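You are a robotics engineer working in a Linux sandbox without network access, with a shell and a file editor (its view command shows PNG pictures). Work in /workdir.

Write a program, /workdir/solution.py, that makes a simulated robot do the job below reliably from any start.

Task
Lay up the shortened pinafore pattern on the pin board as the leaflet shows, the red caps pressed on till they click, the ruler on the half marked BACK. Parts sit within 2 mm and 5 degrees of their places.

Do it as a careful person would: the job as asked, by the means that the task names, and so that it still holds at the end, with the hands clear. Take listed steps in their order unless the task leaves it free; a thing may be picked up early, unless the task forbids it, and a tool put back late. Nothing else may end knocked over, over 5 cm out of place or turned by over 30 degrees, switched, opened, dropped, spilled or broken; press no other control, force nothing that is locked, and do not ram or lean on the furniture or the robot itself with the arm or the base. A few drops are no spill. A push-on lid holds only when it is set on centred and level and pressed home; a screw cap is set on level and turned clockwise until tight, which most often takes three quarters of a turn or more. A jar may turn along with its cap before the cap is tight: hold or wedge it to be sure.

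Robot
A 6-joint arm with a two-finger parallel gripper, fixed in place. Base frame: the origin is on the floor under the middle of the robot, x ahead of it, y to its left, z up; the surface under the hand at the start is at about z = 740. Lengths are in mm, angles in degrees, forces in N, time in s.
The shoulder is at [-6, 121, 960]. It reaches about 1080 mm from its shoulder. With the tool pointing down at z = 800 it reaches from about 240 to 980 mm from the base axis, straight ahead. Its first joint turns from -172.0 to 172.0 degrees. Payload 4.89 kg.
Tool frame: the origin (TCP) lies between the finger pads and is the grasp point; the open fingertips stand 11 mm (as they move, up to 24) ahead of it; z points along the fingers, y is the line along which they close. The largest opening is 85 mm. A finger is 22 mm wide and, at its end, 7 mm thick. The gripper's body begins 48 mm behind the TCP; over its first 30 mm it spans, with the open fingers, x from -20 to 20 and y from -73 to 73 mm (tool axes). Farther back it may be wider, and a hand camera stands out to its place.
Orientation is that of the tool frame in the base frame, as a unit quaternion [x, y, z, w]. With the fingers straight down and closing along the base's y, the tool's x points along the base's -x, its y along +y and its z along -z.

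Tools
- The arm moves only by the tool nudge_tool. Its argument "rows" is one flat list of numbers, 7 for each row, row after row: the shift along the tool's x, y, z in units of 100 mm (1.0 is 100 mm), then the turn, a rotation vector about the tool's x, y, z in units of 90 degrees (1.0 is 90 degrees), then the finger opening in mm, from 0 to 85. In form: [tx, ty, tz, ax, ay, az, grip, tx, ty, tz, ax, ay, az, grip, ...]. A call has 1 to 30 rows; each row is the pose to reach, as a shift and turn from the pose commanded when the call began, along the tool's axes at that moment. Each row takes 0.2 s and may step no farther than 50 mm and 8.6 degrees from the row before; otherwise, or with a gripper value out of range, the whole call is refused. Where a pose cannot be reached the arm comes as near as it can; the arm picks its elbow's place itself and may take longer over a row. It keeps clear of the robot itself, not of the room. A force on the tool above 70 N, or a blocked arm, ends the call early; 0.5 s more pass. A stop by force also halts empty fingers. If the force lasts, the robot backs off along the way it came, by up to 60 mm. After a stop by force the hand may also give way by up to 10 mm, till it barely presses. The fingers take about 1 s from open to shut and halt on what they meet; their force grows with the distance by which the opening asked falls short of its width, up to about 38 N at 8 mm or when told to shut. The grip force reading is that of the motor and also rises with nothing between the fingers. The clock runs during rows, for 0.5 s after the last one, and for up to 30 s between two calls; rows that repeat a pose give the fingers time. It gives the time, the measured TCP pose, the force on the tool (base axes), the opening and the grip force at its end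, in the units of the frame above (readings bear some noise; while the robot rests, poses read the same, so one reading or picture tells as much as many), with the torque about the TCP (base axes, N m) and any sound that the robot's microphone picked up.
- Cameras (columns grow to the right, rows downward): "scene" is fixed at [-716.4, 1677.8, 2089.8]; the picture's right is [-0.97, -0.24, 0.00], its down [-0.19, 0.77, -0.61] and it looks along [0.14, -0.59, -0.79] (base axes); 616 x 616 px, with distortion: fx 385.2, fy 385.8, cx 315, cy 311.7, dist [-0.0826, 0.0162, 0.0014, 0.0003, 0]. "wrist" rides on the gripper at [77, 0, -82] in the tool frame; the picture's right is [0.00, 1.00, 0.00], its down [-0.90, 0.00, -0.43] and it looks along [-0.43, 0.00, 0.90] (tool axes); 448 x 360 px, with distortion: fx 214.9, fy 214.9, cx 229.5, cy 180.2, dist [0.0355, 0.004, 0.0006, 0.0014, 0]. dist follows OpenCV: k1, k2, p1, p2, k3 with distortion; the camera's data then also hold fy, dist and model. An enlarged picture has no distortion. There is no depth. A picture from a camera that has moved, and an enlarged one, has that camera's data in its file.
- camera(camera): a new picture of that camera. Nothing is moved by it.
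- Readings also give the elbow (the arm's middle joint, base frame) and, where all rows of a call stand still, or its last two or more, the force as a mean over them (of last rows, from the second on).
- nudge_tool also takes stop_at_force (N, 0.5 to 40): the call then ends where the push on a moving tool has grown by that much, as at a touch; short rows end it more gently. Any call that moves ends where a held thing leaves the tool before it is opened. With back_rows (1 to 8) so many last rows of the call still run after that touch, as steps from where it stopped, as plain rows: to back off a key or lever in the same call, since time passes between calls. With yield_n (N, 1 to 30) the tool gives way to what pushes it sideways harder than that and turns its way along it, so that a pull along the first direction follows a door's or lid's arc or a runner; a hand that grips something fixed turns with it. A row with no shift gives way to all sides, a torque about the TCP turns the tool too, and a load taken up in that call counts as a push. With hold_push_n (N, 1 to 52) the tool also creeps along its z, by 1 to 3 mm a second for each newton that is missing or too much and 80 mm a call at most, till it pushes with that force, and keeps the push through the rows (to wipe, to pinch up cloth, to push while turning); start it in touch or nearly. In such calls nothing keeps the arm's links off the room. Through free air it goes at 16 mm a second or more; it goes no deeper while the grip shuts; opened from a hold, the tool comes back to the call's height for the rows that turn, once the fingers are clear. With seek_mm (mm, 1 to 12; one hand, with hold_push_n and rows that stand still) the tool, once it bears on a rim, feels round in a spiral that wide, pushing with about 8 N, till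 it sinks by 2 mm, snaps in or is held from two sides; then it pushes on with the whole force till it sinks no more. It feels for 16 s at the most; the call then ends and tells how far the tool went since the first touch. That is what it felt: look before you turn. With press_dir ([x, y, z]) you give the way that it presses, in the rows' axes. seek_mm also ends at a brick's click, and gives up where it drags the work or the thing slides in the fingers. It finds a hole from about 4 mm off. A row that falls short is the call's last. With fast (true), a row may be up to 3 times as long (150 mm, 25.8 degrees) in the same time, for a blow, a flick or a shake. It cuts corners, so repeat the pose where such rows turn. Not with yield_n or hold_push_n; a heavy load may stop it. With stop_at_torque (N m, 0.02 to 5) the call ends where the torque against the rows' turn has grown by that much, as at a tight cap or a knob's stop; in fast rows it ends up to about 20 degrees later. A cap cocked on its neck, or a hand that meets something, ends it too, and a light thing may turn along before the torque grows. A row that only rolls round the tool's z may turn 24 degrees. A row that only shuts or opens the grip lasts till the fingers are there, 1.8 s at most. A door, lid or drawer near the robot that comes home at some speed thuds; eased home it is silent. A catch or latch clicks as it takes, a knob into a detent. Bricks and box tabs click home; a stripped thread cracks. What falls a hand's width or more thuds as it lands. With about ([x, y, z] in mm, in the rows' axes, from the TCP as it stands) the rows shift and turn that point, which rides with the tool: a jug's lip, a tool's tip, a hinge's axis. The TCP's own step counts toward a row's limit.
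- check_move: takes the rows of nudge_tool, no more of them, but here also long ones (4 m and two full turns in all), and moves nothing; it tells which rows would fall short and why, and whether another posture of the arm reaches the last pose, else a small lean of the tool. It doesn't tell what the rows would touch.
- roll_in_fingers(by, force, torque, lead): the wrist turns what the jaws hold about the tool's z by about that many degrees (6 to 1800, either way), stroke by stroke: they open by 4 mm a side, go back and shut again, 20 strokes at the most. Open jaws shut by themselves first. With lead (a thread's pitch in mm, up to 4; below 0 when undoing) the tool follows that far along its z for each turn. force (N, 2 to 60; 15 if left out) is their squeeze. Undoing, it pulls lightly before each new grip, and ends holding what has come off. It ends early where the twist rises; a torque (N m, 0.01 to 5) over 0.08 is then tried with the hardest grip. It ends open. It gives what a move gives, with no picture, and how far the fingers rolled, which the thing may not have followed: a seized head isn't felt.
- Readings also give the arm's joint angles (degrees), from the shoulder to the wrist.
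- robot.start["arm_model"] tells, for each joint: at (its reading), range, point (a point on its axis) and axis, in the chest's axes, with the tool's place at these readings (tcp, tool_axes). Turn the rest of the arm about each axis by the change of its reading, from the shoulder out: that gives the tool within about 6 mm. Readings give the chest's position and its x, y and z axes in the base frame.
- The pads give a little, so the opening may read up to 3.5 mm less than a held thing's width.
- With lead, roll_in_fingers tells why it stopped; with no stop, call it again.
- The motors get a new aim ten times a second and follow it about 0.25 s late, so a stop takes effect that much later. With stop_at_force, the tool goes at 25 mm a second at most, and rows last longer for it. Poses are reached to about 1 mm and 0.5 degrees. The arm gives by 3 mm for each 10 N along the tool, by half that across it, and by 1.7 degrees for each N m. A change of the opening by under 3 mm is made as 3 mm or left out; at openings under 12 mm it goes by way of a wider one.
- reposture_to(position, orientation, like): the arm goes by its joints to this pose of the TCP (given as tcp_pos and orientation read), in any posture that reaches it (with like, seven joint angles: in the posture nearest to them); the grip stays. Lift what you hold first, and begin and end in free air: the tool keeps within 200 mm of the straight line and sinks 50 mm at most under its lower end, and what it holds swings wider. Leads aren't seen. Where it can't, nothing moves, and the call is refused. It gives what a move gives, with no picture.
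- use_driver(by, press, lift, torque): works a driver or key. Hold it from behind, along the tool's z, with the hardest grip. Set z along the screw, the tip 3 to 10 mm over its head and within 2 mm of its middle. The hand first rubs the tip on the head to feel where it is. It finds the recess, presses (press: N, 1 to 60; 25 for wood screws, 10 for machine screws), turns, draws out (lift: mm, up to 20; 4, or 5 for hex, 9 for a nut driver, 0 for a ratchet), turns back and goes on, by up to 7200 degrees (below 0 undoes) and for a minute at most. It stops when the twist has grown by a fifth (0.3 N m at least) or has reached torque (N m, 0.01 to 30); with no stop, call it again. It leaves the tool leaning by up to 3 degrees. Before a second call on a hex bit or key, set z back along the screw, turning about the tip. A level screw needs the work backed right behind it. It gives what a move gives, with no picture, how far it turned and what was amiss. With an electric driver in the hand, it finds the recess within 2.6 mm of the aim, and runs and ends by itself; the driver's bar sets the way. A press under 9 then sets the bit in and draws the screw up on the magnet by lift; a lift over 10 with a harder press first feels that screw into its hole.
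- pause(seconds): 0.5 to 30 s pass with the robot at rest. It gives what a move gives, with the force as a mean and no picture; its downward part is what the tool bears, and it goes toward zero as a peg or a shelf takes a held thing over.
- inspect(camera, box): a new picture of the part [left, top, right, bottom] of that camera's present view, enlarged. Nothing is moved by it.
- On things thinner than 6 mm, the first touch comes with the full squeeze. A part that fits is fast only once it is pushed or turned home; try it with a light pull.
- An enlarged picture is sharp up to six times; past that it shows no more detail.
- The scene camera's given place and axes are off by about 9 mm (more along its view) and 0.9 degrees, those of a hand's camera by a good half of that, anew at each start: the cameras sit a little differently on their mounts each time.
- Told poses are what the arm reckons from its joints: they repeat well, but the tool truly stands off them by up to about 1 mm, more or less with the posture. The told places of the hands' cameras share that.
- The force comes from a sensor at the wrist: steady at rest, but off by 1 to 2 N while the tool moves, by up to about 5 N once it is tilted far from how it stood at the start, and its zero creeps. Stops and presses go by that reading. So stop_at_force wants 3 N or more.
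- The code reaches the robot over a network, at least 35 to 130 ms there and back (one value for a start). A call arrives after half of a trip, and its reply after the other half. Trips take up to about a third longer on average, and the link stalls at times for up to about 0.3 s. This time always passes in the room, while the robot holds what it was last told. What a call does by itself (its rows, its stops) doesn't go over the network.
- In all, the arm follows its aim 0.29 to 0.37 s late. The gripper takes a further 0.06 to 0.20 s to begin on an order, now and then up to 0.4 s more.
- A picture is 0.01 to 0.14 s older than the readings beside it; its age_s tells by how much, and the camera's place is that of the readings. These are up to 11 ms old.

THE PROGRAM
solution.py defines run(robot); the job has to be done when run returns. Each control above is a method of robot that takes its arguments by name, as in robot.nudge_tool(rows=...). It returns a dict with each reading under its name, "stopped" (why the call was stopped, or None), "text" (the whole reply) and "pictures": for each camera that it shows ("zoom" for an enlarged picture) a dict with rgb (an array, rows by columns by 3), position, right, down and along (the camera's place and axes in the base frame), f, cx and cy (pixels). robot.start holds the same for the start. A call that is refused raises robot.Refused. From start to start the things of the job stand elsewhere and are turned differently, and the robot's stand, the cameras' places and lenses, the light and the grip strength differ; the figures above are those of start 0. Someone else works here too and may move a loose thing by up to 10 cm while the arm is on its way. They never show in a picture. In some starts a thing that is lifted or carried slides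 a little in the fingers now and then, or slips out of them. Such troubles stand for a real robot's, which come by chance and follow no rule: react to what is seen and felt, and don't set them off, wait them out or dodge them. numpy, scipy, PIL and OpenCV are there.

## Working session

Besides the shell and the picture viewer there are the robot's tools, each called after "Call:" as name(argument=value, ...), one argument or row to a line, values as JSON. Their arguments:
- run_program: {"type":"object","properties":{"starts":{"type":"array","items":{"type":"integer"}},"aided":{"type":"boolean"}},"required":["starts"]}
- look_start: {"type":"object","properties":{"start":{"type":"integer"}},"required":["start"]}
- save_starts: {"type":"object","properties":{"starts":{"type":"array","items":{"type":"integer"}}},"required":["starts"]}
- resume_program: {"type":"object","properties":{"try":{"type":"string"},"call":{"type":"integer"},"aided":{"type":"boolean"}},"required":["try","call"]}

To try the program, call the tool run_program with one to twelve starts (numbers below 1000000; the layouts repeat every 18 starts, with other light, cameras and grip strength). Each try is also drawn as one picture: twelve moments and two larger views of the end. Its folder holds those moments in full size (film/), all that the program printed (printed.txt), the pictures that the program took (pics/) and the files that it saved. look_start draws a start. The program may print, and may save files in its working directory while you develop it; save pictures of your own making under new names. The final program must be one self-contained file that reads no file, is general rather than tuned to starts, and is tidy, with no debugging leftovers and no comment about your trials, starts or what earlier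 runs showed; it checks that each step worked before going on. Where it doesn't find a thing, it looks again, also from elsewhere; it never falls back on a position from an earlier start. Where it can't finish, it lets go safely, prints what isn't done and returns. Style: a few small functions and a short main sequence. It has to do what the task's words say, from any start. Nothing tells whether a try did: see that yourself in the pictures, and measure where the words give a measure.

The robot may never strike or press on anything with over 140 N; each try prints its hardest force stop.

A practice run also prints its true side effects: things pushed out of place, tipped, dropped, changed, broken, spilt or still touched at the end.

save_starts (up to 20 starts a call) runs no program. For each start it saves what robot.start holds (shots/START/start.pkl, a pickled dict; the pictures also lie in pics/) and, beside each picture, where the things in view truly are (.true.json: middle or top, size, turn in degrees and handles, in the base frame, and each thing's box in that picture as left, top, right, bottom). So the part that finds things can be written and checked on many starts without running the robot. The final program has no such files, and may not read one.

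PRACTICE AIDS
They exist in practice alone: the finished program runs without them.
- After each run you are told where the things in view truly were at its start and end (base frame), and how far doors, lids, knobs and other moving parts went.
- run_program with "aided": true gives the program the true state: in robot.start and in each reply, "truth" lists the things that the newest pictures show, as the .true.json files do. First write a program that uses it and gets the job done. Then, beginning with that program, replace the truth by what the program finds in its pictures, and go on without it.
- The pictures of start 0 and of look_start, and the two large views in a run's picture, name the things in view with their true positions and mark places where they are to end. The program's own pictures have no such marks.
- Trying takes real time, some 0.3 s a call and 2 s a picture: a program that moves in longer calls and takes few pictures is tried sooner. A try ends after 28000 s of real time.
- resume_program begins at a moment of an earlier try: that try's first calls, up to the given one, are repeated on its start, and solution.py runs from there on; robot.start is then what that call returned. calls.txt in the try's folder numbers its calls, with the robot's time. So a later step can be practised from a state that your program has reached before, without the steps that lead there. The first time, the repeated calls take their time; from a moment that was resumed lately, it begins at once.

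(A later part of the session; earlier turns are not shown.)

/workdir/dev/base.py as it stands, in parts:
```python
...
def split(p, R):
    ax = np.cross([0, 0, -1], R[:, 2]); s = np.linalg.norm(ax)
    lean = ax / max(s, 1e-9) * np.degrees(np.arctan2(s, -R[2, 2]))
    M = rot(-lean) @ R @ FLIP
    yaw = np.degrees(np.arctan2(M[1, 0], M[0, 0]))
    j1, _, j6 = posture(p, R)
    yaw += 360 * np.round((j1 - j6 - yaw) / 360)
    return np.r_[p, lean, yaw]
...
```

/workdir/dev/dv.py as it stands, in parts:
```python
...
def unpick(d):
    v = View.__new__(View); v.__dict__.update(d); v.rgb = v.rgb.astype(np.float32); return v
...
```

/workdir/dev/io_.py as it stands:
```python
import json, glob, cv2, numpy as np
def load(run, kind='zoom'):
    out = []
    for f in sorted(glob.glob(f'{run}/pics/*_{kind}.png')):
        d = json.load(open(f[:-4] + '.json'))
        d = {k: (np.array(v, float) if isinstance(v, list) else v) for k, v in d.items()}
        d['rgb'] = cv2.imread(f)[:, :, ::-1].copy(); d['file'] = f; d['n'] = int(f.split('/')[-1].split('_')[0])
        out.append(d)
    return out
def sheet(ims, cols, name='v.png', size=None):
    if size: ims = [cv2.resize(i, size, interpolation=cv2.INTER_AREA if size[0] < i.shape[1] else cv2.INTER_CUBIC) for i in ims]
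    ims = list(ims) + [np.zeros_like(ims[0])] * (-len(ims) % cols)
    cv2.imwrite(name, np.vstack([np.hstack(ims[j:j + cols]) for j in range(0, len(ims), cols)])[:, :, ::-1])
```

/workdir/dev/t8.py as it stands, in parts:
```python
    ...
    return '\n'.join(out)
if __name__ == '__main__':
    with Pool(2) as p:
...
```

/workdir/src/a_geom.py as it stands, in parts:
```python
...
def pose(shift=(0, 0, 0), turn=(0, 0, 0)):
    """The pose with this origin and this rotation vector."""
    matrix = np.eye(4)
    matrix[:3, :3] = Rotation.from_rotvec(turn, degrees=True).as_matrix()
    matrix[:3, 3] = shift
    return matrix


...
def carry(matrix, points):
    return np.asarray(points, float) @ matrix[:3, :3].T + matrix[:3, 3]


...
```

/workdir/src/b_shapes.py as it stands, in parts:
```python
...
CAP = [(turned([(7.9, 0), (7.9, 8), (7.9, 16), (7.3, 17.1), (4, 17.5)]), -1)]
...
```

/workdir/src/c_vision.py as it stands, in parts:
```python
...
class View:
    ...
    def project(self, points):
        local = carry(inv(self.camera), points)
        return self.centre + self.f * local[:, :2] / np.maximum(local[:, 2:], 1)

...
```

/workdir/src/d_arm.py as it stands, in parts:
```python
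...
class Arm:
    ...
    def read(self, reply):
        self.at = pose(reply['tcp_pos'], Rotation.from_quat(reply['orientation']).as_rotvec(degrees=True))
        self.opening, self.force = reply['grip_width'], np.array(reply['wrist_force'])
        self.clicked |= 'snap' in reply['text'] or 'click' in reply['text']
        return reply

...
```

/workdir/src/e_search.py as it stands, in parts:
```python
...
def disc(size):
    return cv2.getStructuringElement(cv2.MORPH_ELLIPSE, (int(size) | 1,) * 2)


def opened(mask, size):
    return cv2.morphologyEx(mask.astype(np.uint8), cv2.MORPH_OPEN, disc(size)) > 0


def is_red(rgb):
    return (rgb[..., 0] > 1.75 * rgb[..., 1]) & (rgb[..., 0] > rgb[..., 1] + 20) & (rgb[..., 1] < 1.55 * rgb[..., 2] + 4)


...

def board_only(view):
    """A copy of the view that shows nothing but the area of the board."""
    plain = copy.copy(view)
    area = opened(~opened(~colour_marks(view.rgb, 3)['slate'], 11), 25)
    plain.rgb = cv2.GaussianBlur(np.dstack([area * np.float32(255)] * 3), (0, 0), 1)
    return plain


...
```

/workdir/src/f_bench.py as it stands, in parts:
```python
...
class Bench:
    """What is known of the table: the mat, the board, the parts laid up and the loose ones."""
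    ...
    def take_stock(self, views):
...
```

View /workdir/v.png

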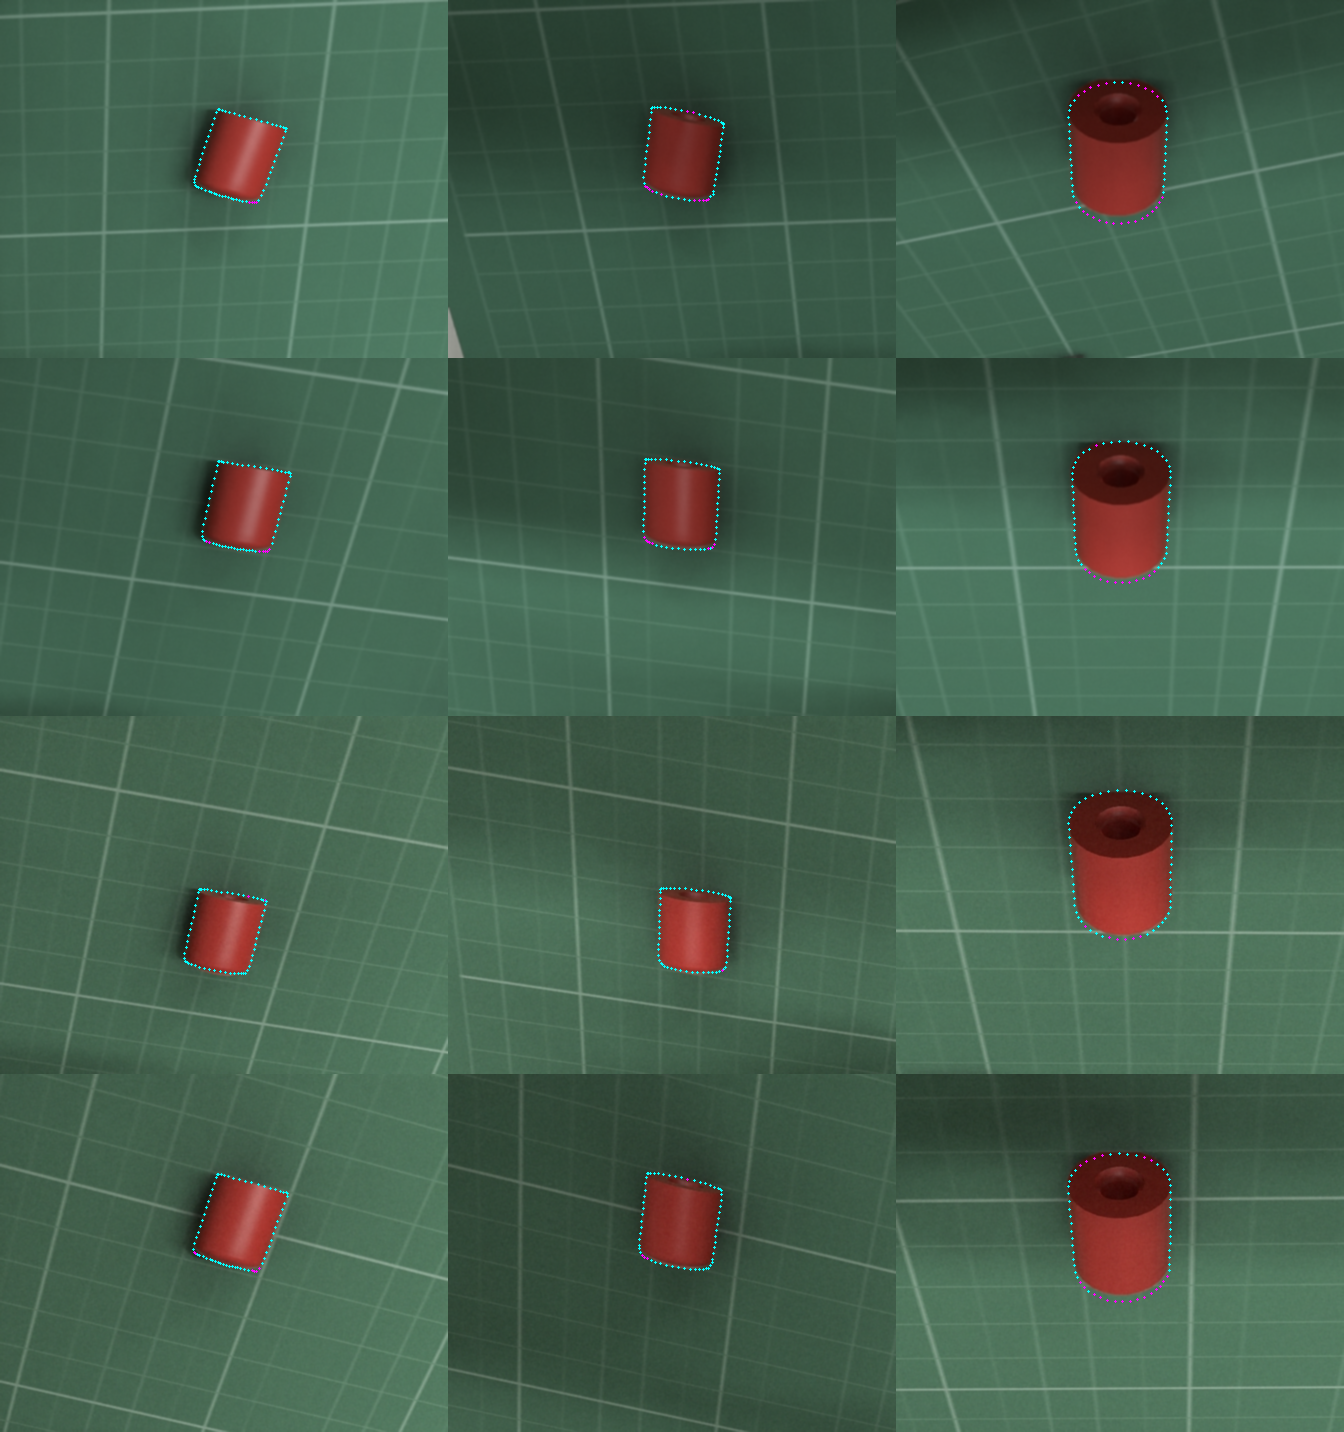

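```bash
cd /workdir && s=25; echo == $s; grep -E 'fit.* cap|pick.*cap|TROUBLE|set_down|==.*cap' runs/021_start$s/trace.txt | cut -c1-150 | sed -n '1,60p' | grep -v 'share 0.[123]'; s=31; echo == $s; grep -E 'fit.* cap|pick.*cap|TROUBLE|set_down|==.*cap|survey' runs/021_start$s/trace.txt | sed -E "s/survey .*'seam ruler'/survey/" | cut -c1-190 | sed -n '1,40p' | grep -v 'share 0.[123]'
```

```text
== 25
[366] == front bodice cap
[372]    fit#42 front bodice cap views [83, 84] share 0.97 at [513.67 599.22 740.44] tilt 0.4 vs start [ 0.21  0.11 -6.39  0.38 -0.21  8.47]
[372]   pick front bodice cap at [513.6 599.2 740.4] tilt 0 lean 0 w 16.0/28.0 tooltilt 0 j6 -7 st 642 -> [695. 330. 775.]
[385]    fit#43 front bodice cap views [86] share 1.00 at [695.22 331.12 809.09] tilt 0.8 vs start [ 0.22  0.58 -0.05 -0.21 -0.78  0.29]
[399]    fit#46 front bodice cap views [88, 89] share 0.97 at [694.74 329.79 775.9 ] tilt 0.6 vs start [ 0.36 -0.19  1.01  0.6   0.07  0.55]
[404] == front skirt cap
[411]    fit#47 front skirt cap views [90, 91] share 1.00 at [570.09  96.19 749.37] tilt 0.4 vs start [-0.22 -0.06 -2.11 -0.04 -0.38 -8.96]
[411]   pick front skirt cap at [570.   96.2 749.4] tilt 0 lean 0 w 16.0/28.0 tooltilt 0 j6 6 st 406 -> [659. 330. 775.]
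[418] TROUBLE in pick the front skirt cap is no longer where it was
[438]    fit#51 front skirt cap views [97, 98] share 1.00 at [594.08 -22.88 749.68] tilt 0.3 vs start [ 0.01 -0.21 -2.79 -0.04 -0.31  4.84]
[438]   pick front skirt cap at [594.  -22.9 749.7] tilt 0 lean 0 w 16.0/28.0 tooltilt 0 j6 2 st 422 -> [659. 330. 774.]
[455]    fit#52 front skirt cap views [100] share 1.00 at [659.75 330.17 808.93] tilt 1.7 vs start [ 0.36  0.49 -0.15  0.14 -1.75 -0.44]
[470]    fit#55 front skirt cap views [102, 103] share 0.95 at [659.25 329.93 775.72] tilt 0.6 vs start [ 0.25  0.27  0.75  0.58  0.05 -1.14]
[478] == back bodice cap
[485]    fit#56 back bodice cap views [104, 105] share 0.82 at [657.88 711.23 747.65] tilt 87.0 vs start [  0.46  -8.91   5.99 -67.65  66.99  72.25]
[488] TROUBLE in fetch there is no way to take the back bodice cap
[512]    fit#60 back bodice cap views [113, 114] share 0.79 at [657.94 711.21 747.61] tilt 86.9 vs start [  0.67  -9.13   6.49 -39.36 100.19 107.12]
[515] TROUBLE in fetch there is no way to take the back bodice cap
[533]    fit#64 back bodice cap views [120, 121] share 0.80 at [658.15 711.25 747.23] tilt 85.8 vs start [  0.48  -8.94   5.95 -66.21  67.22  74.08]
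[536] TROUBLE in fetch there is no way to take the back bodice cap
[554]    fit#68 back bodice cap views [127, 128] share 0.82 at [658.08 711.4  747.28] tilt 87.6 vs start [  0.64  -8.82   5.55 -69.88  64.44  68.85]
[557] TROUBLE in fetch there is no way to take the back bodice cap
[575]    fit#72 back bodice cap views [134, 135] share 0.81 at [657.95 711.3  747.26] tilt 86.1 vs start [  1.05  -8.95   5.49 -66.21  67.81  74.43]
[578] TROUBLE in fetch there is no way to take the back bodice cap
[596]    fit#76 back bodice cap views [141, 142] share 0.81 at [657.91 711.24 747.24] tilt 86.5 vs start [  0.34  -9.26   6.59 -71.06  60.21  65.79]
[599]   pick back bodice cap at [658.  710.6 747.1] tilt 90 lean 100 w 16.0/22.0 tooltilt 10 j6 -51 st 795 -> [415. 460. 748.]
[607]   set_down [415. 460. 748.] tilt 90
[620]    fit#77 back bodice cap views [145, 146] share 0.95 at [415.6  459.74 747.91] tilt 88.2 vs start [-8.51  0.22  6.33  0.37 88.15 -0.21]
[623]   pick back bodice cap at [415.2 459.9 747.4] tilt 90 lean 60 w 16.0/28.0 tooltilt 30 j6 28 st 576 -> [424. 368. 743.]
[633]   set_down [424. 368. 743.] tilt 16
[646]    fit#78 back bodice cap views [149, 150] share 0.99 at [424.71 366.93 740.33] tilt 0.1 vs start [ 0.35 -0.14 -5.43  0.07 -0.1   0.98]
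[646]   pick back bodice cap at [424.7 366.9 740.3] tilt 0 lean 0 w 16.0/22.0 tooltilt 0 j6 -6 st 403 -> [695. 290. 775.]
[659]    fit#79 back bodice cap views [152] share 0.96 at [695.42 290.5  809.3 ] tilt 1.4 vs start [ 0.18 -0.12 -0.13  0.1  -1.45  0.11]
[675]    fit#82 back bodice cap views [154, 155] share 0.98 at [695.22 290.1  775.81] tilt 0.3 vs start [0.07 0.37 0.84 0.33 0.   0.3 ]
[681] == back skirt cap
[733]    fit#83 back skirt cap views [171, 172] share 1.00 at [663.15  97.56 749.36] tilt 0.2 vs start [-0.56 -0.03 -1.35  0.02 -0.19  6.65]
[733]   pick back skirt cap at [663.1  97.6 749.4] tilt 0 lean 0 w 16.0/28.0 tooltilt 0 j6 3 st 499 -> [659. 290. 775.]
[749]    fit#84 back skirt cap views [174] share 1.00 at [658.79 290.   809.11] tilt 1.6 vs start [ 0.43 -0.04 -0.15 -0.09 -1.72 -0.  ]
[763]    fit#87 back skirt cap views [176, 177] share 0.97 at [659.01 289.76 775.85] tilt 0.8 vs start [ 0.29  0.17  0.88  0.81 -0.2  -0.21]
== 31
[75] survey, [616.0, -154.0]), ('cap', [319.0, 27.0]), ('cap', [392.0, 467.0]), ('cap', [547.0, 18.0]), ('cap', [598.0, 642.0])]
[364] == front bodice cap
[364] TROUBLE in fetch the camera cannot get near enough
[382]    fit#45 front bodice cap views [87, 88] share 0.99 at [389.89 466.46 739.16] tilt 0.6 vs start [ 0.19 -0.11 -5.44  0.5   0.3  -4.39]
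[382]   pick front bodice cap at [389.9 466.4 739.2] tilt 0 lean 0 w 16.0/28.0 tooltilt 0 j6 -2 st 458 -> [645. 280. 774.]
[395]    fit#46 front bodice cap views [90] share 1.00 at [645.52 279.89 808.31] tilt 0.3 vs start [ 0.68 -0.47 -0.04 -0.18 -0.51  0.14]
[409]    fit#49 front bodice cap views [92, 93] share 0.99 at [644.84 279.82 774.84] tilt 0.5 vs start [ 0.34  0.31  1.09  0.73  0.11 -0.06]
[414] == front skirt cap
[421]    fit#50 front skirt cap views [94, 95] share 1.00 at [545.75  19.07 748.55] tilt 0.3 vs start [-0.12  0.16 -1.84 -0.07 -0.26  5.96]
[421]   pick front skirt cap at [545.7  19.1 748.6] tilt 0 lean 0 w 16.0/28.0 tooltilt 0 j6 -2 st 372 -> [609. 280. 774.]
[437]    fit#51 front skirt cap views [97] share 1.00 at [608.27 279.42 808.73] tilt 1.2 vs start [-0.11 -0.16 -0.12  0.03 -1.51 -0.32]
[453]    fit#54 front skirt cap views [99, 100] share 0.97 at [608.62 280.25 774.08] tilt 0.4 vs start [-0.11  0.15  0.39  0.51 -0.13 -0.13]
[459] == back bodice cap
[466]    fit#55 back bodice cap views [101, 102] share 1.00 at [595.31 642.9  748.45] tilt 0.1 vs start [ 0.27 -0.01 -1.46 -0.04 -0.11  2.12]
[466]   pick back bodice cap at [595.3 642.9 748.4] tilt 0 lean 0 w 16.0/28.0 tooltilt 0 j6 1 st 728 -> [644. 240. 774.]
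[481]    fit#56 back bodice cap views [104] share 1.00 at [644.89 240.43 808.53] tilt 1.5 vs start [ 0.7  -0.61 -0.11 -0.33 -1.42 -0.59]
[496]    fit#59 back bodice cap views [106, 107] share 0.93 at [644.9  239.71 774.85] tilt 0.4 vs start [ 0.2   0.42  0.8   0.52  0.19 -1.62]
[501] == back skirt cap
[547] survey, [530.0, 260.0]), ('cap', [319.0, 26.0]), ('cap', [661.0, 250.0]), ('cap', [661.0, 284.0])]
[547] TROUBLE in fetch the camera cannot get near enough
[565]    fit#63 back skirt cap views [127, 128] share 1.00 at [644.54 240.09 773.57] tilt 0.1 vs start [-0.07 -0.09 -5.81 -0.14  0.02 -1.14]
[571]    fit#64 back skirt cap views [129, 130] share 1.00 at [644.78 280.32 773.43] tilt 0.1 vs start [-0.    0.03 -6.15  0.01 -0.15  0.4 ]
[616] survey, [616.0, -154.0]), ('cap', [319.0, 26.0]), ('cap', [660.0, 251.0]), ('cap', [661.0, 284.0])]
[616] TROUBLE in fetch the camera cannot get near enough
[634]    fit#68 back skirt cap views [150, 151] share 1.00 at [644.67 240.04 773.53] tilt 0.1 vs start [-0.03 -0.19 -5.86 -0.15  0.   -3.71]
[640]    fit#69 back skirt cap views [152, 153] share 1.00 at [644.61 280.1  773.44] tilt 0.2 vs start [ 0.01  0.04 -6.37  0.09 -0.18 12.71]
[685] survey, [530.0, 266.0]), ('cap', [319.0, 27.0]), ('cap', [660.0, 251.0]), ('cap', [661.0, 284.0])]
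[685] TROUBLE in fetch the camera cannot get near enough
[703]    fit#73 back skirt cap views [173, 174] share 1.00 at [644.78 240.1  773.51] tilt 0.1 vs start [-0.05 -0.11 -6.    0.11 -0.04 -2.88]
[709]    fit#74 back skirt cap views [175, 176] share 1.00 at [644.59 280.17 774.12] tilt 0.2 vs start [  0.07  -0.    -6.56   0.17  -0.09 -17.29]
[754] survey, [530.0, 246.0]), ('cap', [319.0, 27.0]), ('cap', [660.0, 251.0]), ('cap', [661.0, 284.0])]
[754] TROUBLE in fetch the camera cannot get near enough
[772]    fit#78 back skirt cap views [196, 197] share 1.00 at [644.71 240.1  773.63] tilt 0.1 vs start [-0.04 -0.16 -6.04 -0.05 -0.06 -3.39]
[778]    fit#79 back skirt cap views [198, 199] share 1.00 at [644.69 280.1  773.44] tilt 0.2 vs start [ 0.03 -0.01 -6.18  0.07 -0.19  1.7 ]
[823] survey, [532.0, 250.0]), ('cap', [319.0, 27.0]), ('cap', [660.0, 251.0]), ('cap', [661.0, 284.0])]
```

```bash
cd /workdir && s=33; echo == $s; grep -E 'fit.* cap|pick.*cap|TROUBLE|set_down|==.*cap|survey' runs/021_start$s/trace.txt | sed -E "s/survey .*'seam ruler'/survey/" | cut -c1-190 | sed -n '1,36p'; grep -E 'fit.* cap' runs/021_start$s/trace.txt | awk '{print $10,$11,$12,$13,$14,$15,$16,$17}' | tail -50 | grep -E '^0.[4-9]'
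```

```text
== 33
[75] survey, [706.0, -57.0]), ('front side strip', [748.0, 681.0]), ('cap', [380.0, 65.0]), ('cap', [481.0, 728.0]), ('cap', [626.0, 643.0])]
[376] == front bodice cap
[388]    fit#46 front bodice cap views [89, 90] share 0.94 at [479.64 724.15 739.69] tilt 1.0 vs start [ 0.14 -0.19 -6.01 -0.32 -0.93  7.15]
[388]   pick front bodice cap at [479.5 724.2 739.7] tilt 0 lean 0 w 16.0/28.0 tooltilt 0 j6 -39 st 730 -> [645. 331. 774.]
[404]    fit#47 front bodice cap views [92] share 1.00 at [644.29 333.44 808.37] tilt 0.8 vs start [-0.13  1.37 -0.12 -0.44 -0.61  0.13]
[409]    fit#49 front bodice cap views [94] share 1.00 at [645.15 331.27 808.38] tilt 0.3 vs start [ 0.05 -0.03 -0.05 -0.09  0.06  3.96]
[425]    fit#52 front bodice cap views [96, 97] share 0.97 at [644.91 331.27 775.12] tilt 0.6 vs start [0.35 0.08 0.86 0.56 0.23 0.83]
[431] == front skirt cap
[438]    fit#53 front skirt cap views [98, 99] share 1.00 at [622.67 644.34 749.01] tilt 0.3 vs start [-0.1  -0.79 -6.57  0.08 -0.24  7.54]
[438]   pick front skirt cap at [622.6 644.3 749. ] tilt 0 lean 0 w 16.0/28.0 tooltilt 0 j6 4 st 747 -> [609. 332. 774.]
[453]    fit#54 front skirt cap views [101] share 0.99 at [608.85 333.43 808.03] tilt 1.2 vs start [ 0.25  2.2  -0.18 -0.42 -0.95 -0.7 ]
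[460]    fit#56 front skirt cap views [103] share 0.97 at [607.55 330.83 808.84] tilt 0.4 vs start [-0.34  0.11 -0.11 -0.03 -0.34  0.55]
[476]    fit#59 front skirt cap views [105, 106] share 0.94 at [609.06 331.01 774.99] tilt 0.7 vs start [0.46 0.18 0.53 0.65 0.24 0.65]
[482] == back bodice cap
[528] survey, [704.0, -57.0]), ('cap', [357.0, 18.0]), ('cap', [661.0, 337.0])]
[540]    fit#60 back bodice cap views [124, 125] share 1.00 at [644.9  331.46 774.23] tilt 0.4 vs start [-0.3  -0.61 -7.84  0.27 -0.28  3.44]
[585] survey, [704.0, -57.0]), ('cap', [363.0, 24.0]), ('cap', [387.0, 66.0]), ('cap', [661.0, 339.0])]
[603]    fit#61 back bodice cap views [145, 146] share 1.00 at [644.95 331.52 774.19] tilt 0.3 vs start [-0.55 -0.6  -7.72 -0.05 -0.33 -1.22]
[603] TROUBLE in fetch the back bodice cap was not found
[615]    fit#64 back bodice cap views [149, 150] share 0.23 at [646.5  290.2  773.51] tilt 2.1 vs start [ 1.2   1.58 -0.67  1.83 -1.02  0.76]
[660] survey, [704.0, -57.0]), ('cap', [357.0, 19.0]), ('cap', [382.0, 64.0]), ('cap', [661.0, 337.0])]
[678]    fit#65 back bodice cap views [170, 171] share 1.00 at [645.05 331.48 774.15] tilt 0.4 vs start [-0.23 -0.53 -7.54  0.04 -0.36 -0.45]
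[723] survey, [704.0, -57.0]), ('cap', [362.0, 23.0]), ('cap', [387.0, 66.0]), ('cap', [663.0, 340.0])]
[741]    fit#66 back bodice cap views [191, 192] share 1.00 at [645.05 331.3  774.09] tilt 0.3 vs start [-0.51 -0.51 -7.34  0.11 -0.27  0.5 ]
[741] TROUBLE in fetch the back bodice cap was not found
[753]    fit#69 back bodice cap views [195, 196] share 0.28 at [646.47 289.52 775.23] tilt 2.7 vs start [ 1.9   1.57  0.93  2.67 -0.61  0.35]
[798] survey, [704.0, -57.0]), ('cap', [358.0, 22.0]), ('cap', [382.0, 64.0]), ('cap', [661.0, 337.0])]
[816]    fit#70 back bodice cap views [216, 217] share 1.00 at [644.92 331.71 773.64] tilt 0.3 vs start [-0.27 -0.42 -7.54  0.21 -0.24  1.61]
[861] survey, [704.0, -57.0]), ('cap', [362.0, 23.0]), ('cap', [662.0, 340.0])]
[873]    fit#71 back bodice cap views [235, 236] share 1.00 at [644.74 331.68 774.24] tilt 0.4 vs start [-0.22 -0.53 -7.31  0.02 -0.39  4.25]
[873] TROUBLE in fetch the back bodice cap was not found
[885]    fit#74 back bodice cap views [239, 240] share 0.30 at [646.87 290.65 773.09] tilt 2.4 vs start [ 0.82  1.85 -1.2   2.18 -0.92 -0.2 ]
[930] survey, [704.0, -57.0]), ('cap', [356.0, 18.0]), ('cap', [382.0, 64.0]), ('cap', [661.0, 337.0])]
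[948]    fit#75 back bodice cap views [260, 261] share 1.00 at [644.87 331.42 774.36] tilt 0.4 vs start [-0.17 -0.59 -7.75  0.1  -0.42 -3.26]
[993] survey, [704.0, -57.0]), ('cap', [362.0, 24.0]), ('cap', [663.0, 340.0])]
[1005]    fit#76 back bodice cap views [279, 280] share 1.00 at [644.74 331.56 774.12] tilt 0.3 vs start [-0.61 -0.62 -7.66  0.04 -0.27  0.68]
0.99 at [645.13 291.42 773.85] tilt 0.2 vs
0.99 at [645.12 331.49 774.61] tilt 0.5 vs
0.99 at [645.09 291.51 773.98] tilt 0.3 vs
0.99 at [645.02 331.62 774.4 ] tilt 0.6
0.98 at [645.05 291.58 774.19] tilt 0.4 vs
0.61 at [644.54 293.65 781.81] tilt 6.2 vs
0.98 at [645.09 291.62 774.5 ] tilt 0.5
0.98 at [645.1 291.57 774.17] tilt 0.4 vs
0.98 at [645.13 291.44 774.08] tilt 0.5 vs
0.99 at [644.94 291.61 774.06] tilt 0.3 vs
0.99 at [644.81 331.43 774.22] tilt 0.3 vs
0.99 at [644.99 291.53 774.1 ] tilt 0.3
```

```bash
cd /workdir && cat > /tmp/a.py <<'E'
exec(open('/workdir/dev/dv.py').read())
d = pickle.load(open(f'/workdir/runs/021_start33/trace.pkl','rb'))
ks = (87,88,122,123,141,142,143,144,107)
sheet([d['views'][k]['rgb'] for k in ks], 3, 'v.png', (448,358))
for k in ks[:8]:
    v = d['views'][k]; r = v['rgb'].astype(float); m = r[...,0] > 1.4*r[...,1]
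    print(k, v['camera'][:3,3].round(), m.sum(), np.percentile(r[m],(10,50,90),axis=0).round().tolist() if m.any() else None, is_red(r).sum(), r[20,20])
E
python3 /tmp/a.py
```

```text
87 [353.   2. 935.] 9367 [[99.0, 41.0, 36.0], [113.0, 49.0, 45.0], [128.0, 71.0, 69.0]] 7857 [116. 123. 117.]
88 [331. 110. 936.] 9034 [[93.0, 47.0, 42.0], [127.0, 55.0, 51.0], [143.0, 81.0, 79.0]] 6405 [155. 106. 105.]
122 [322. -40. 933.] 9509 [[75.0, 42.0, 39.0], [124.0, 53.0, 48.0], [142.0, 78.0, 76.0]] 6304 [146. 157. 151.]
123 [315.  70. 936.] 7792 [[84.0, 33.0, 29.0], [108.0, 46.0, 41.0], [127.0, 68.0, 64.0]] 6811 [166. 179. 171.]
141 [330. -35. 933.] 10256 [[83.0, 47.0, 43.0], [135.0, 58.0, 53.0], [153.0, 85.0, 82.0]] 7127 [162. 174. 168.]
142 [321.  74. 937.] 8291 [[91.0, 39.0, 35.0], [114.0, 48.0, 43.0], [128.0, 68.0, 65.0]] 7292 [164. 177. 171.]
143 [363.   3. 937.] 6404 [[85.0, 36.0, 32.0], [108.0, 45.0, 42.0], [119.0, 65.0, 63.0]] 5356 [120. 129. 123.]
144 [338. 111. 936.] 6156 [[115.0, 51.0, 46.0], [137.0, 58.0, 54.0], [149.0, 83.0, 80.0]] 4992 [139.  52.  47.]
```

View /workdir/v.png

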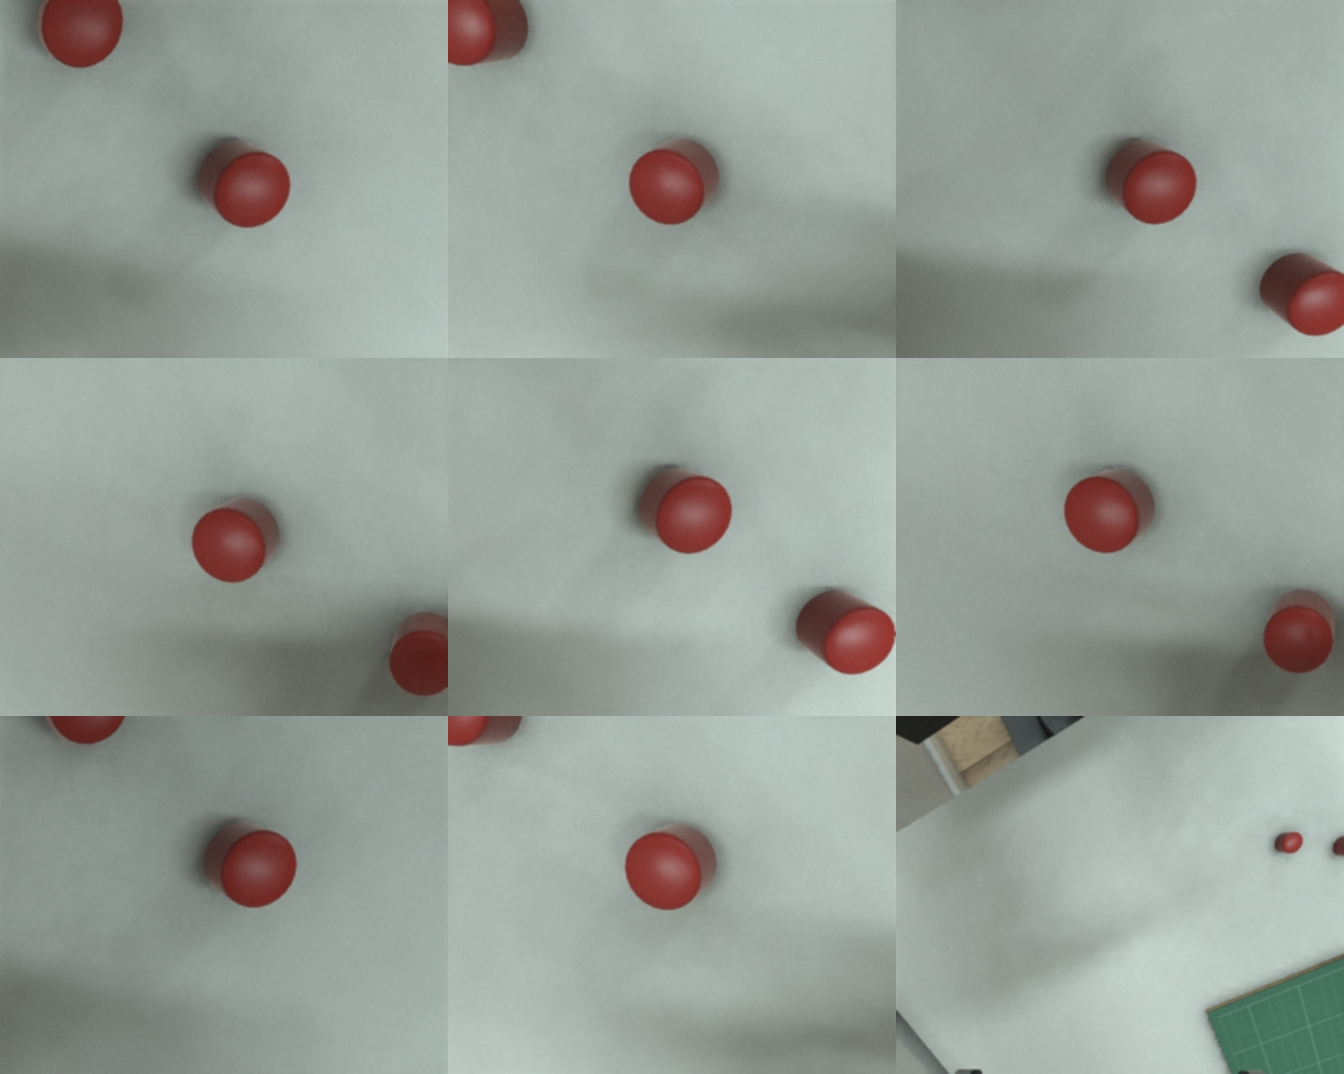

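```bash
cd /workdir && cat > /tmp/mk.py <<'E'
exec(open('/workdir/dev/dv.py').read())
import re
out=[]
for f in sorted(glob.glob('/workdir/runs/02[01]_start*/trace.pkl')):
    d = pickle.load(open(f,'rb')); seen=[]
    for i,(n,vs,at,th) in enumerate(d['fits']):
        if 'cap' in n and len(vs)==2 and at[2,3]<770 and not th:
            key = tuple((at[:2,3]/3).round())
            if key in seen: continue
            seen.append(key)
            out.append(dict(run=f.split('/')[-2], i=i, at=at, views=[d['views'][k] for k in vs], third=d['views'][vs[1]+1]))
pickle.dump(out, open('/tmp/caps.pkl','wb')); print(len(out))
E
python3 /tmp/mk.py; cat > /tmp/a.py <<'E'
exec(open('/workdir/dev/dv.py').read())
C = pickle.load(open('/tmp/caps.pkl','rb'))
import collections
R = collections.defaultdict(list)
for c in C:
    for v in map(unpick, c['views']):
        px = v.project(carry(c['at'], CAP[0][0])); m = np.zeros(v.rgb.shape[:2], np.uint8)
        cv2.fillConvexPoly(m, cv2.convexHull(px.round().astype(np.int32)), 1); m = cv2.erode(m, disc(9))>0
        R[c['run']].append(v.rgb[m])
for r, p in R.items():
    p = np.vstack(p); a,g,b = p.T
    print(r, 'r/g', np.percentile(a/g,(1,5,15,50)).round(2), 'r-g', np.percentile(a-g,(1,5,15,50)).round(), '(g-b)/(r-g)', np.percentile((g-b)/np.maximum(a-g,1),(2,50,98)).round(2))
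E
python3 /tmp/a.py
```

```text
110
020_start1 r/g [0.78 1.6  1.96 2.68] r-g [-14.  37.  67.  96.] (g-b)/(r-g) [0.08 0.11 0.53]
020_start12 r/g [0.73 1.63 1.94 2.68] r-g [-24.  37.  55.  99.] (g-b)/(r-g) [0.08 0.11 4.25]
020_start16 r/g [0.73 1.59 1.86 2.61] r-g [-24.  37.  58. 103.] (g-b)/(r-g) [0.08 0.1  0.65]
020_start4 r/g [1.62 1.83 2.09 2.74] r-g [ 40.  51.  84. 117.] (g-b)/(r-g) [0.07 0.09 0.31]
020_start6 r/g [1.32 1.48 1.73 2.61] r-g [19. 32. 49. 81.] (g-b)/(r-g) [0.02 0.07 0.31]
020_start9 r/g [0.73 1.52 1.8  2.61] r-g [-21.  34.  49.  90.] (g-b)/(r-g) [0.05 0.07 0.47]
021_start18 r/g [1.48 1.71 1.97 2.74] r-g [26. 34. 50. 87.] (g-b)/(r-g) [0.07 0.09 0.41]
021_start19 r/g [0.99 1.39 1.82 2.64] r-g [-1. 20. 45. 79.] (g-b)/(r-g) [0.04 0.07 7.  ]
021_start21 r/g [1.28 1.47 1.7  2.48] r-g [ 16.  42.  65. 116.] (g-b)/(r-g) [-0.01  0.04  0.43]
021_start23 r/g [1.48 1.71 2.06 2.68] r-g [26. 39. 62. 96.] (g-b)/(r-g) [0.04 0.07 0.28]
021_start25 r/g [1.25 1.62 1.94 2.62] r-g [14. 36. 59. 99.] (g-b)/(r-g) [0.06 0.08 0.42]
021_start26 r/g [1.4  1.58 1.92 2.59] r-g [25. 35. 57. 82.] (g-b)/(r-g) [0.01 0.07 0.31]
021_start29 r/g [1.43 1.56 1.83 2.6 ] r-g [35. 40. 58. 97.] (g-b)/(r-g) [0.06 0.08 0.27]
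021_start31 r/g [1.49 1.67 2.   2.7 ] r-g [ 38.  49.  71. 113.] (g-b)/(r-g) [0.07 0.1  0.36]
021_start32 r/g [1.56 1.75 2.29 2.9 ] r-g [33. 45. 71. 95.] (g-b)/(r-g) [0.09 0.11 0.31]
021_start33 r/g [1.23 1.38 1.69 2.36] r-g [16. 23. 47. 78.] (g-b)/(r-g) [0.03 0.07 0.42]
021_start34 r/g [1.37 1.7  1.98 2.72] r-g [16. 36. 53. 90.] (g-b)/(r-g) [0.04 0.07 0.36]
021_start35 r/g [1.54 1.71 2.05 2.78] r-g [ 37.  45.  64. 108.] (g-b)/(r-g) [0.06 0.08 0.3 ]/tmp/a.py:12: RuntimeWarning: divide by zero encountered in divide
  print(r, 'r/g', np.percentile(a/g,(1,5,15,50)).round(2), 'r-g', np.percentile(a-g,(1,5,15,50)).round(), '(g-b)/(r-g)', np.percentile((g-b)/np.maximum(a-g,1),(2,50,98)).round(2))
```

```bash
cd /workdir && python3 - <<'E'
s = open('src/e_search.py').read()
a = s.index('def is_red'); b = s.index('def board_only')
s = s[:a] + '''def closed(mask, size):
    return ~opened(~mask, size)


def colour_marks(rgb, cell):
    """Where a picture shows the mat, the board, a dark knob, a red cap, or yellow and brown parts."""
    red, green, blue = rgb.transpose(2, 0, 1)
    around = cv2.morphologyEx(green, cv2.MORPH_CLOSE, disc(27 / cell))
    mat = (green > 1.2 * red + 2) & (green > blue)
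    cap = (red > 1.4 * green) & (red > green + 15) & (green - blue < 0.45 * (red - green))
    warm = (red > 1.55 * blue) & (green > 1.2 * blue) & (red > green)
    slate = ~mat & (red < 1.35 * blue) & (green < 1.25 * np.median(green[mat] if mat.any() else 0))
    return {'mat': mat, 'slate': slate, 'knob': opened((green < 0.68 * around) & ~mat & ~cap, 8 / cell),
            'warm': opened(warm, 10 / cell), 'red': opened(closed(cap, 9 / cell), 6 / cell)}


''' + s[b:]
s = s.replace("opened(~opened(~colour_marks(view.rgb, 3)['slate'], 11), 25)", "opened(closed(colour_marks(view.rgb, 3)['slate'], 11), 25)")
open('src/e_search.py','w').write(s)
E
cat > /tmp/a.py <<'E'
exec(open('/workdir/dev/dv.py').read())
from multiprocessing import Pool
def job(f):
    d = pickle.load(open(f,'rb')); t = open(f.replace('trace.pkl','trace.txt')).read()
    import re
    b = Bench(None); x = re.search(r'board \[(.*?)\] mount', t).group(1); x = np.array(x.split(), float)
    b.board = pose(x[:3], x[3:]); b.table = x[2]-9
    first = d['fits'][0][1][0]
    V = [unpick(v) for v in d['views'][first-15:first] if abs(v['f']-d['views'][first-1]['f'])<200]
    b.take_stock(V)
    old = re.findall(r"\('cap', \[(.*?)\]", [l for l in t.splitlines() if 'survey' in l][0])
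    return f.split('/')[-2], len(V), len([1 for p,a in b.loose if p.kind!='cap']), [a[:2,3].round().tolist() for p,a in b.loose if p.kind=='cap'], old
if __name__=='__main__':
  with Pool(2) as p:
    for r in p.imap(job, sorted(glob.glob('/workdir/runs/02[01]_start*/trace.pkl'))): print(*r, flush=True)
E
time python3 /tmp/a.py
```

```text
020_start1 15 9 [[515.0, 12.0], [607.0, 673.0], [622.0, -102.0], [672.0, 727.0]] ['515.0, 12.0', '607.0, 673.0', '622.0, -102.0', '672.0, 727.0']
020_start12 15 9 [[373.0, 648.0], [568.0, 123.0], [568.0, 157.0], [658.0, 823.0]] ['373.0, 649.0', '568.0, 123.0', '567.0, 157.0', '658.0, 823.0']
020_start16 15 9 [[336.0, 202.0], [451.0, 45.0], [483.0, 705.0], [640.0, 822.0]] ['336.0, 203.0', '452.0, 44.0', '483.0, 704.0', '640.0, 822.0']
020_start4 15 9 [[372.0, 796.0], [426.0, 62.0], [459.0, 138.0], [572.0, 784.0]] ['373.0, 796.0', '426.0, 62.0', '459.0, 138.0', '572.0, 784.0']
020_start6 15 9 [[296.0, 600.0], [559.0, 34.0], [581.0, -220.0], [580.0, 675.0]] ['296.0, 600.0', '560.0, 33.0', '581.0, -220.0', '581.0, 675.0']
020_start9 15 9 [[398.0, 596.0], [464.0, 54.0], [587.0, -142.0], [654.0, 669.0]] ['398.0, 596.0', '464.0, 55.0', '587.0, -142.0', '654.0, 669.0']
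021_start18 15 9 [[517.0, -7.0], [560.0, 650.0], [569.0, -53.0], [608.0, 556.0]] ['517.0, -7.0', '560.0, 650.0', '569.0, -53.0', '608.0, 557.0']
021_start19 15 9 [[515.0, 12.0], [607.0, 673.0], [623.0, -102.0], [672.0, 728.0]] ['516.0, 12.0', '607.0, 673.0', '623.0, -101.0', '672.0, 728.0']
021_start21 15 9 [[385.0, -0.0], [584.0, -237.0], [590.0, 471.0], [627.0, 397.0]] ['385.0, -0.0', '584.0, -237.0', '590.0, 471.0', '627.0, 397.0']
021_start23 15 9 [[595.0, 656.0], [633.0, -106.0], [678.0, -110.0], [717.0, 727.0]] ['595.0, 656.0', '632.0, -106.0', '678.0, -110.0', '717.0, 727.0']
021_start25 15 9 [[515.0, 602.0], [574.0, 97.0], [599.0, -22.0], [659.0, 722.0]] ['515.0, 602.0', '574.0, 96.0', '599.0, -22.0', '660.0, 722.0']
021_start26 15 9 [[386.0, -110.0], [465.0, -49.0], [488.0, 760.0], [576.0, 660.0]] ['386.0, -110.0', '466.0, -49.0', '488.0, 760.0', '576.0, 660.0']
021_start29 15 9 [[360.0, 169.0], [390.0, 668.0], [560.0, -85.0], [591.0, 759.0]] ['360.0, 169.0', '390.0, 668.0', '560.0, -85.0', '591.0, 759.0']
021_start31 15 9 [[319.0, 27.0], [392.0, 467.0], [547.0, 18.0], [598.0, 642.0]] ['319.0, 27.0', '392.0, 467.0', '547.0, 18.0', '598.0, 642.0']
021_start32 15 9 [[451.0, -133.0], [551.0, 729.0], [565.0, -178.0], [596.0, 610.0]] ['451.0, -133.0', '550.0, 729.0', '565.0, -178.0', '596.0, 610.0']
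021_start33 15 9 [[356.0, 24.0], [380.0, 65.0], [481.0, 728.0], [626.0, 643.0]] ['380.0, 65.0', '481.0, 728.0', '626.0, 643.0']
021_start34 15 9 [[336.0, 203.0], [452.0, 46.0], [482.0, 705.0], [639.0, 822.0]] ['336.0, 203.0', '453.0, 45.0', '483.0, 705.0', '639.0, 822.0']
021_start35 15 9 [[443.0, 722.0], [516.0, -82.0], [576.0, 151.0], [638.0, 700.0]] ['443.0, 722.0', '516.0, -82.0', '576.0, 151.0', '638.0, 700.0']
real	3m34.490s
user	6m51.870s
sys	0m11.996s
```

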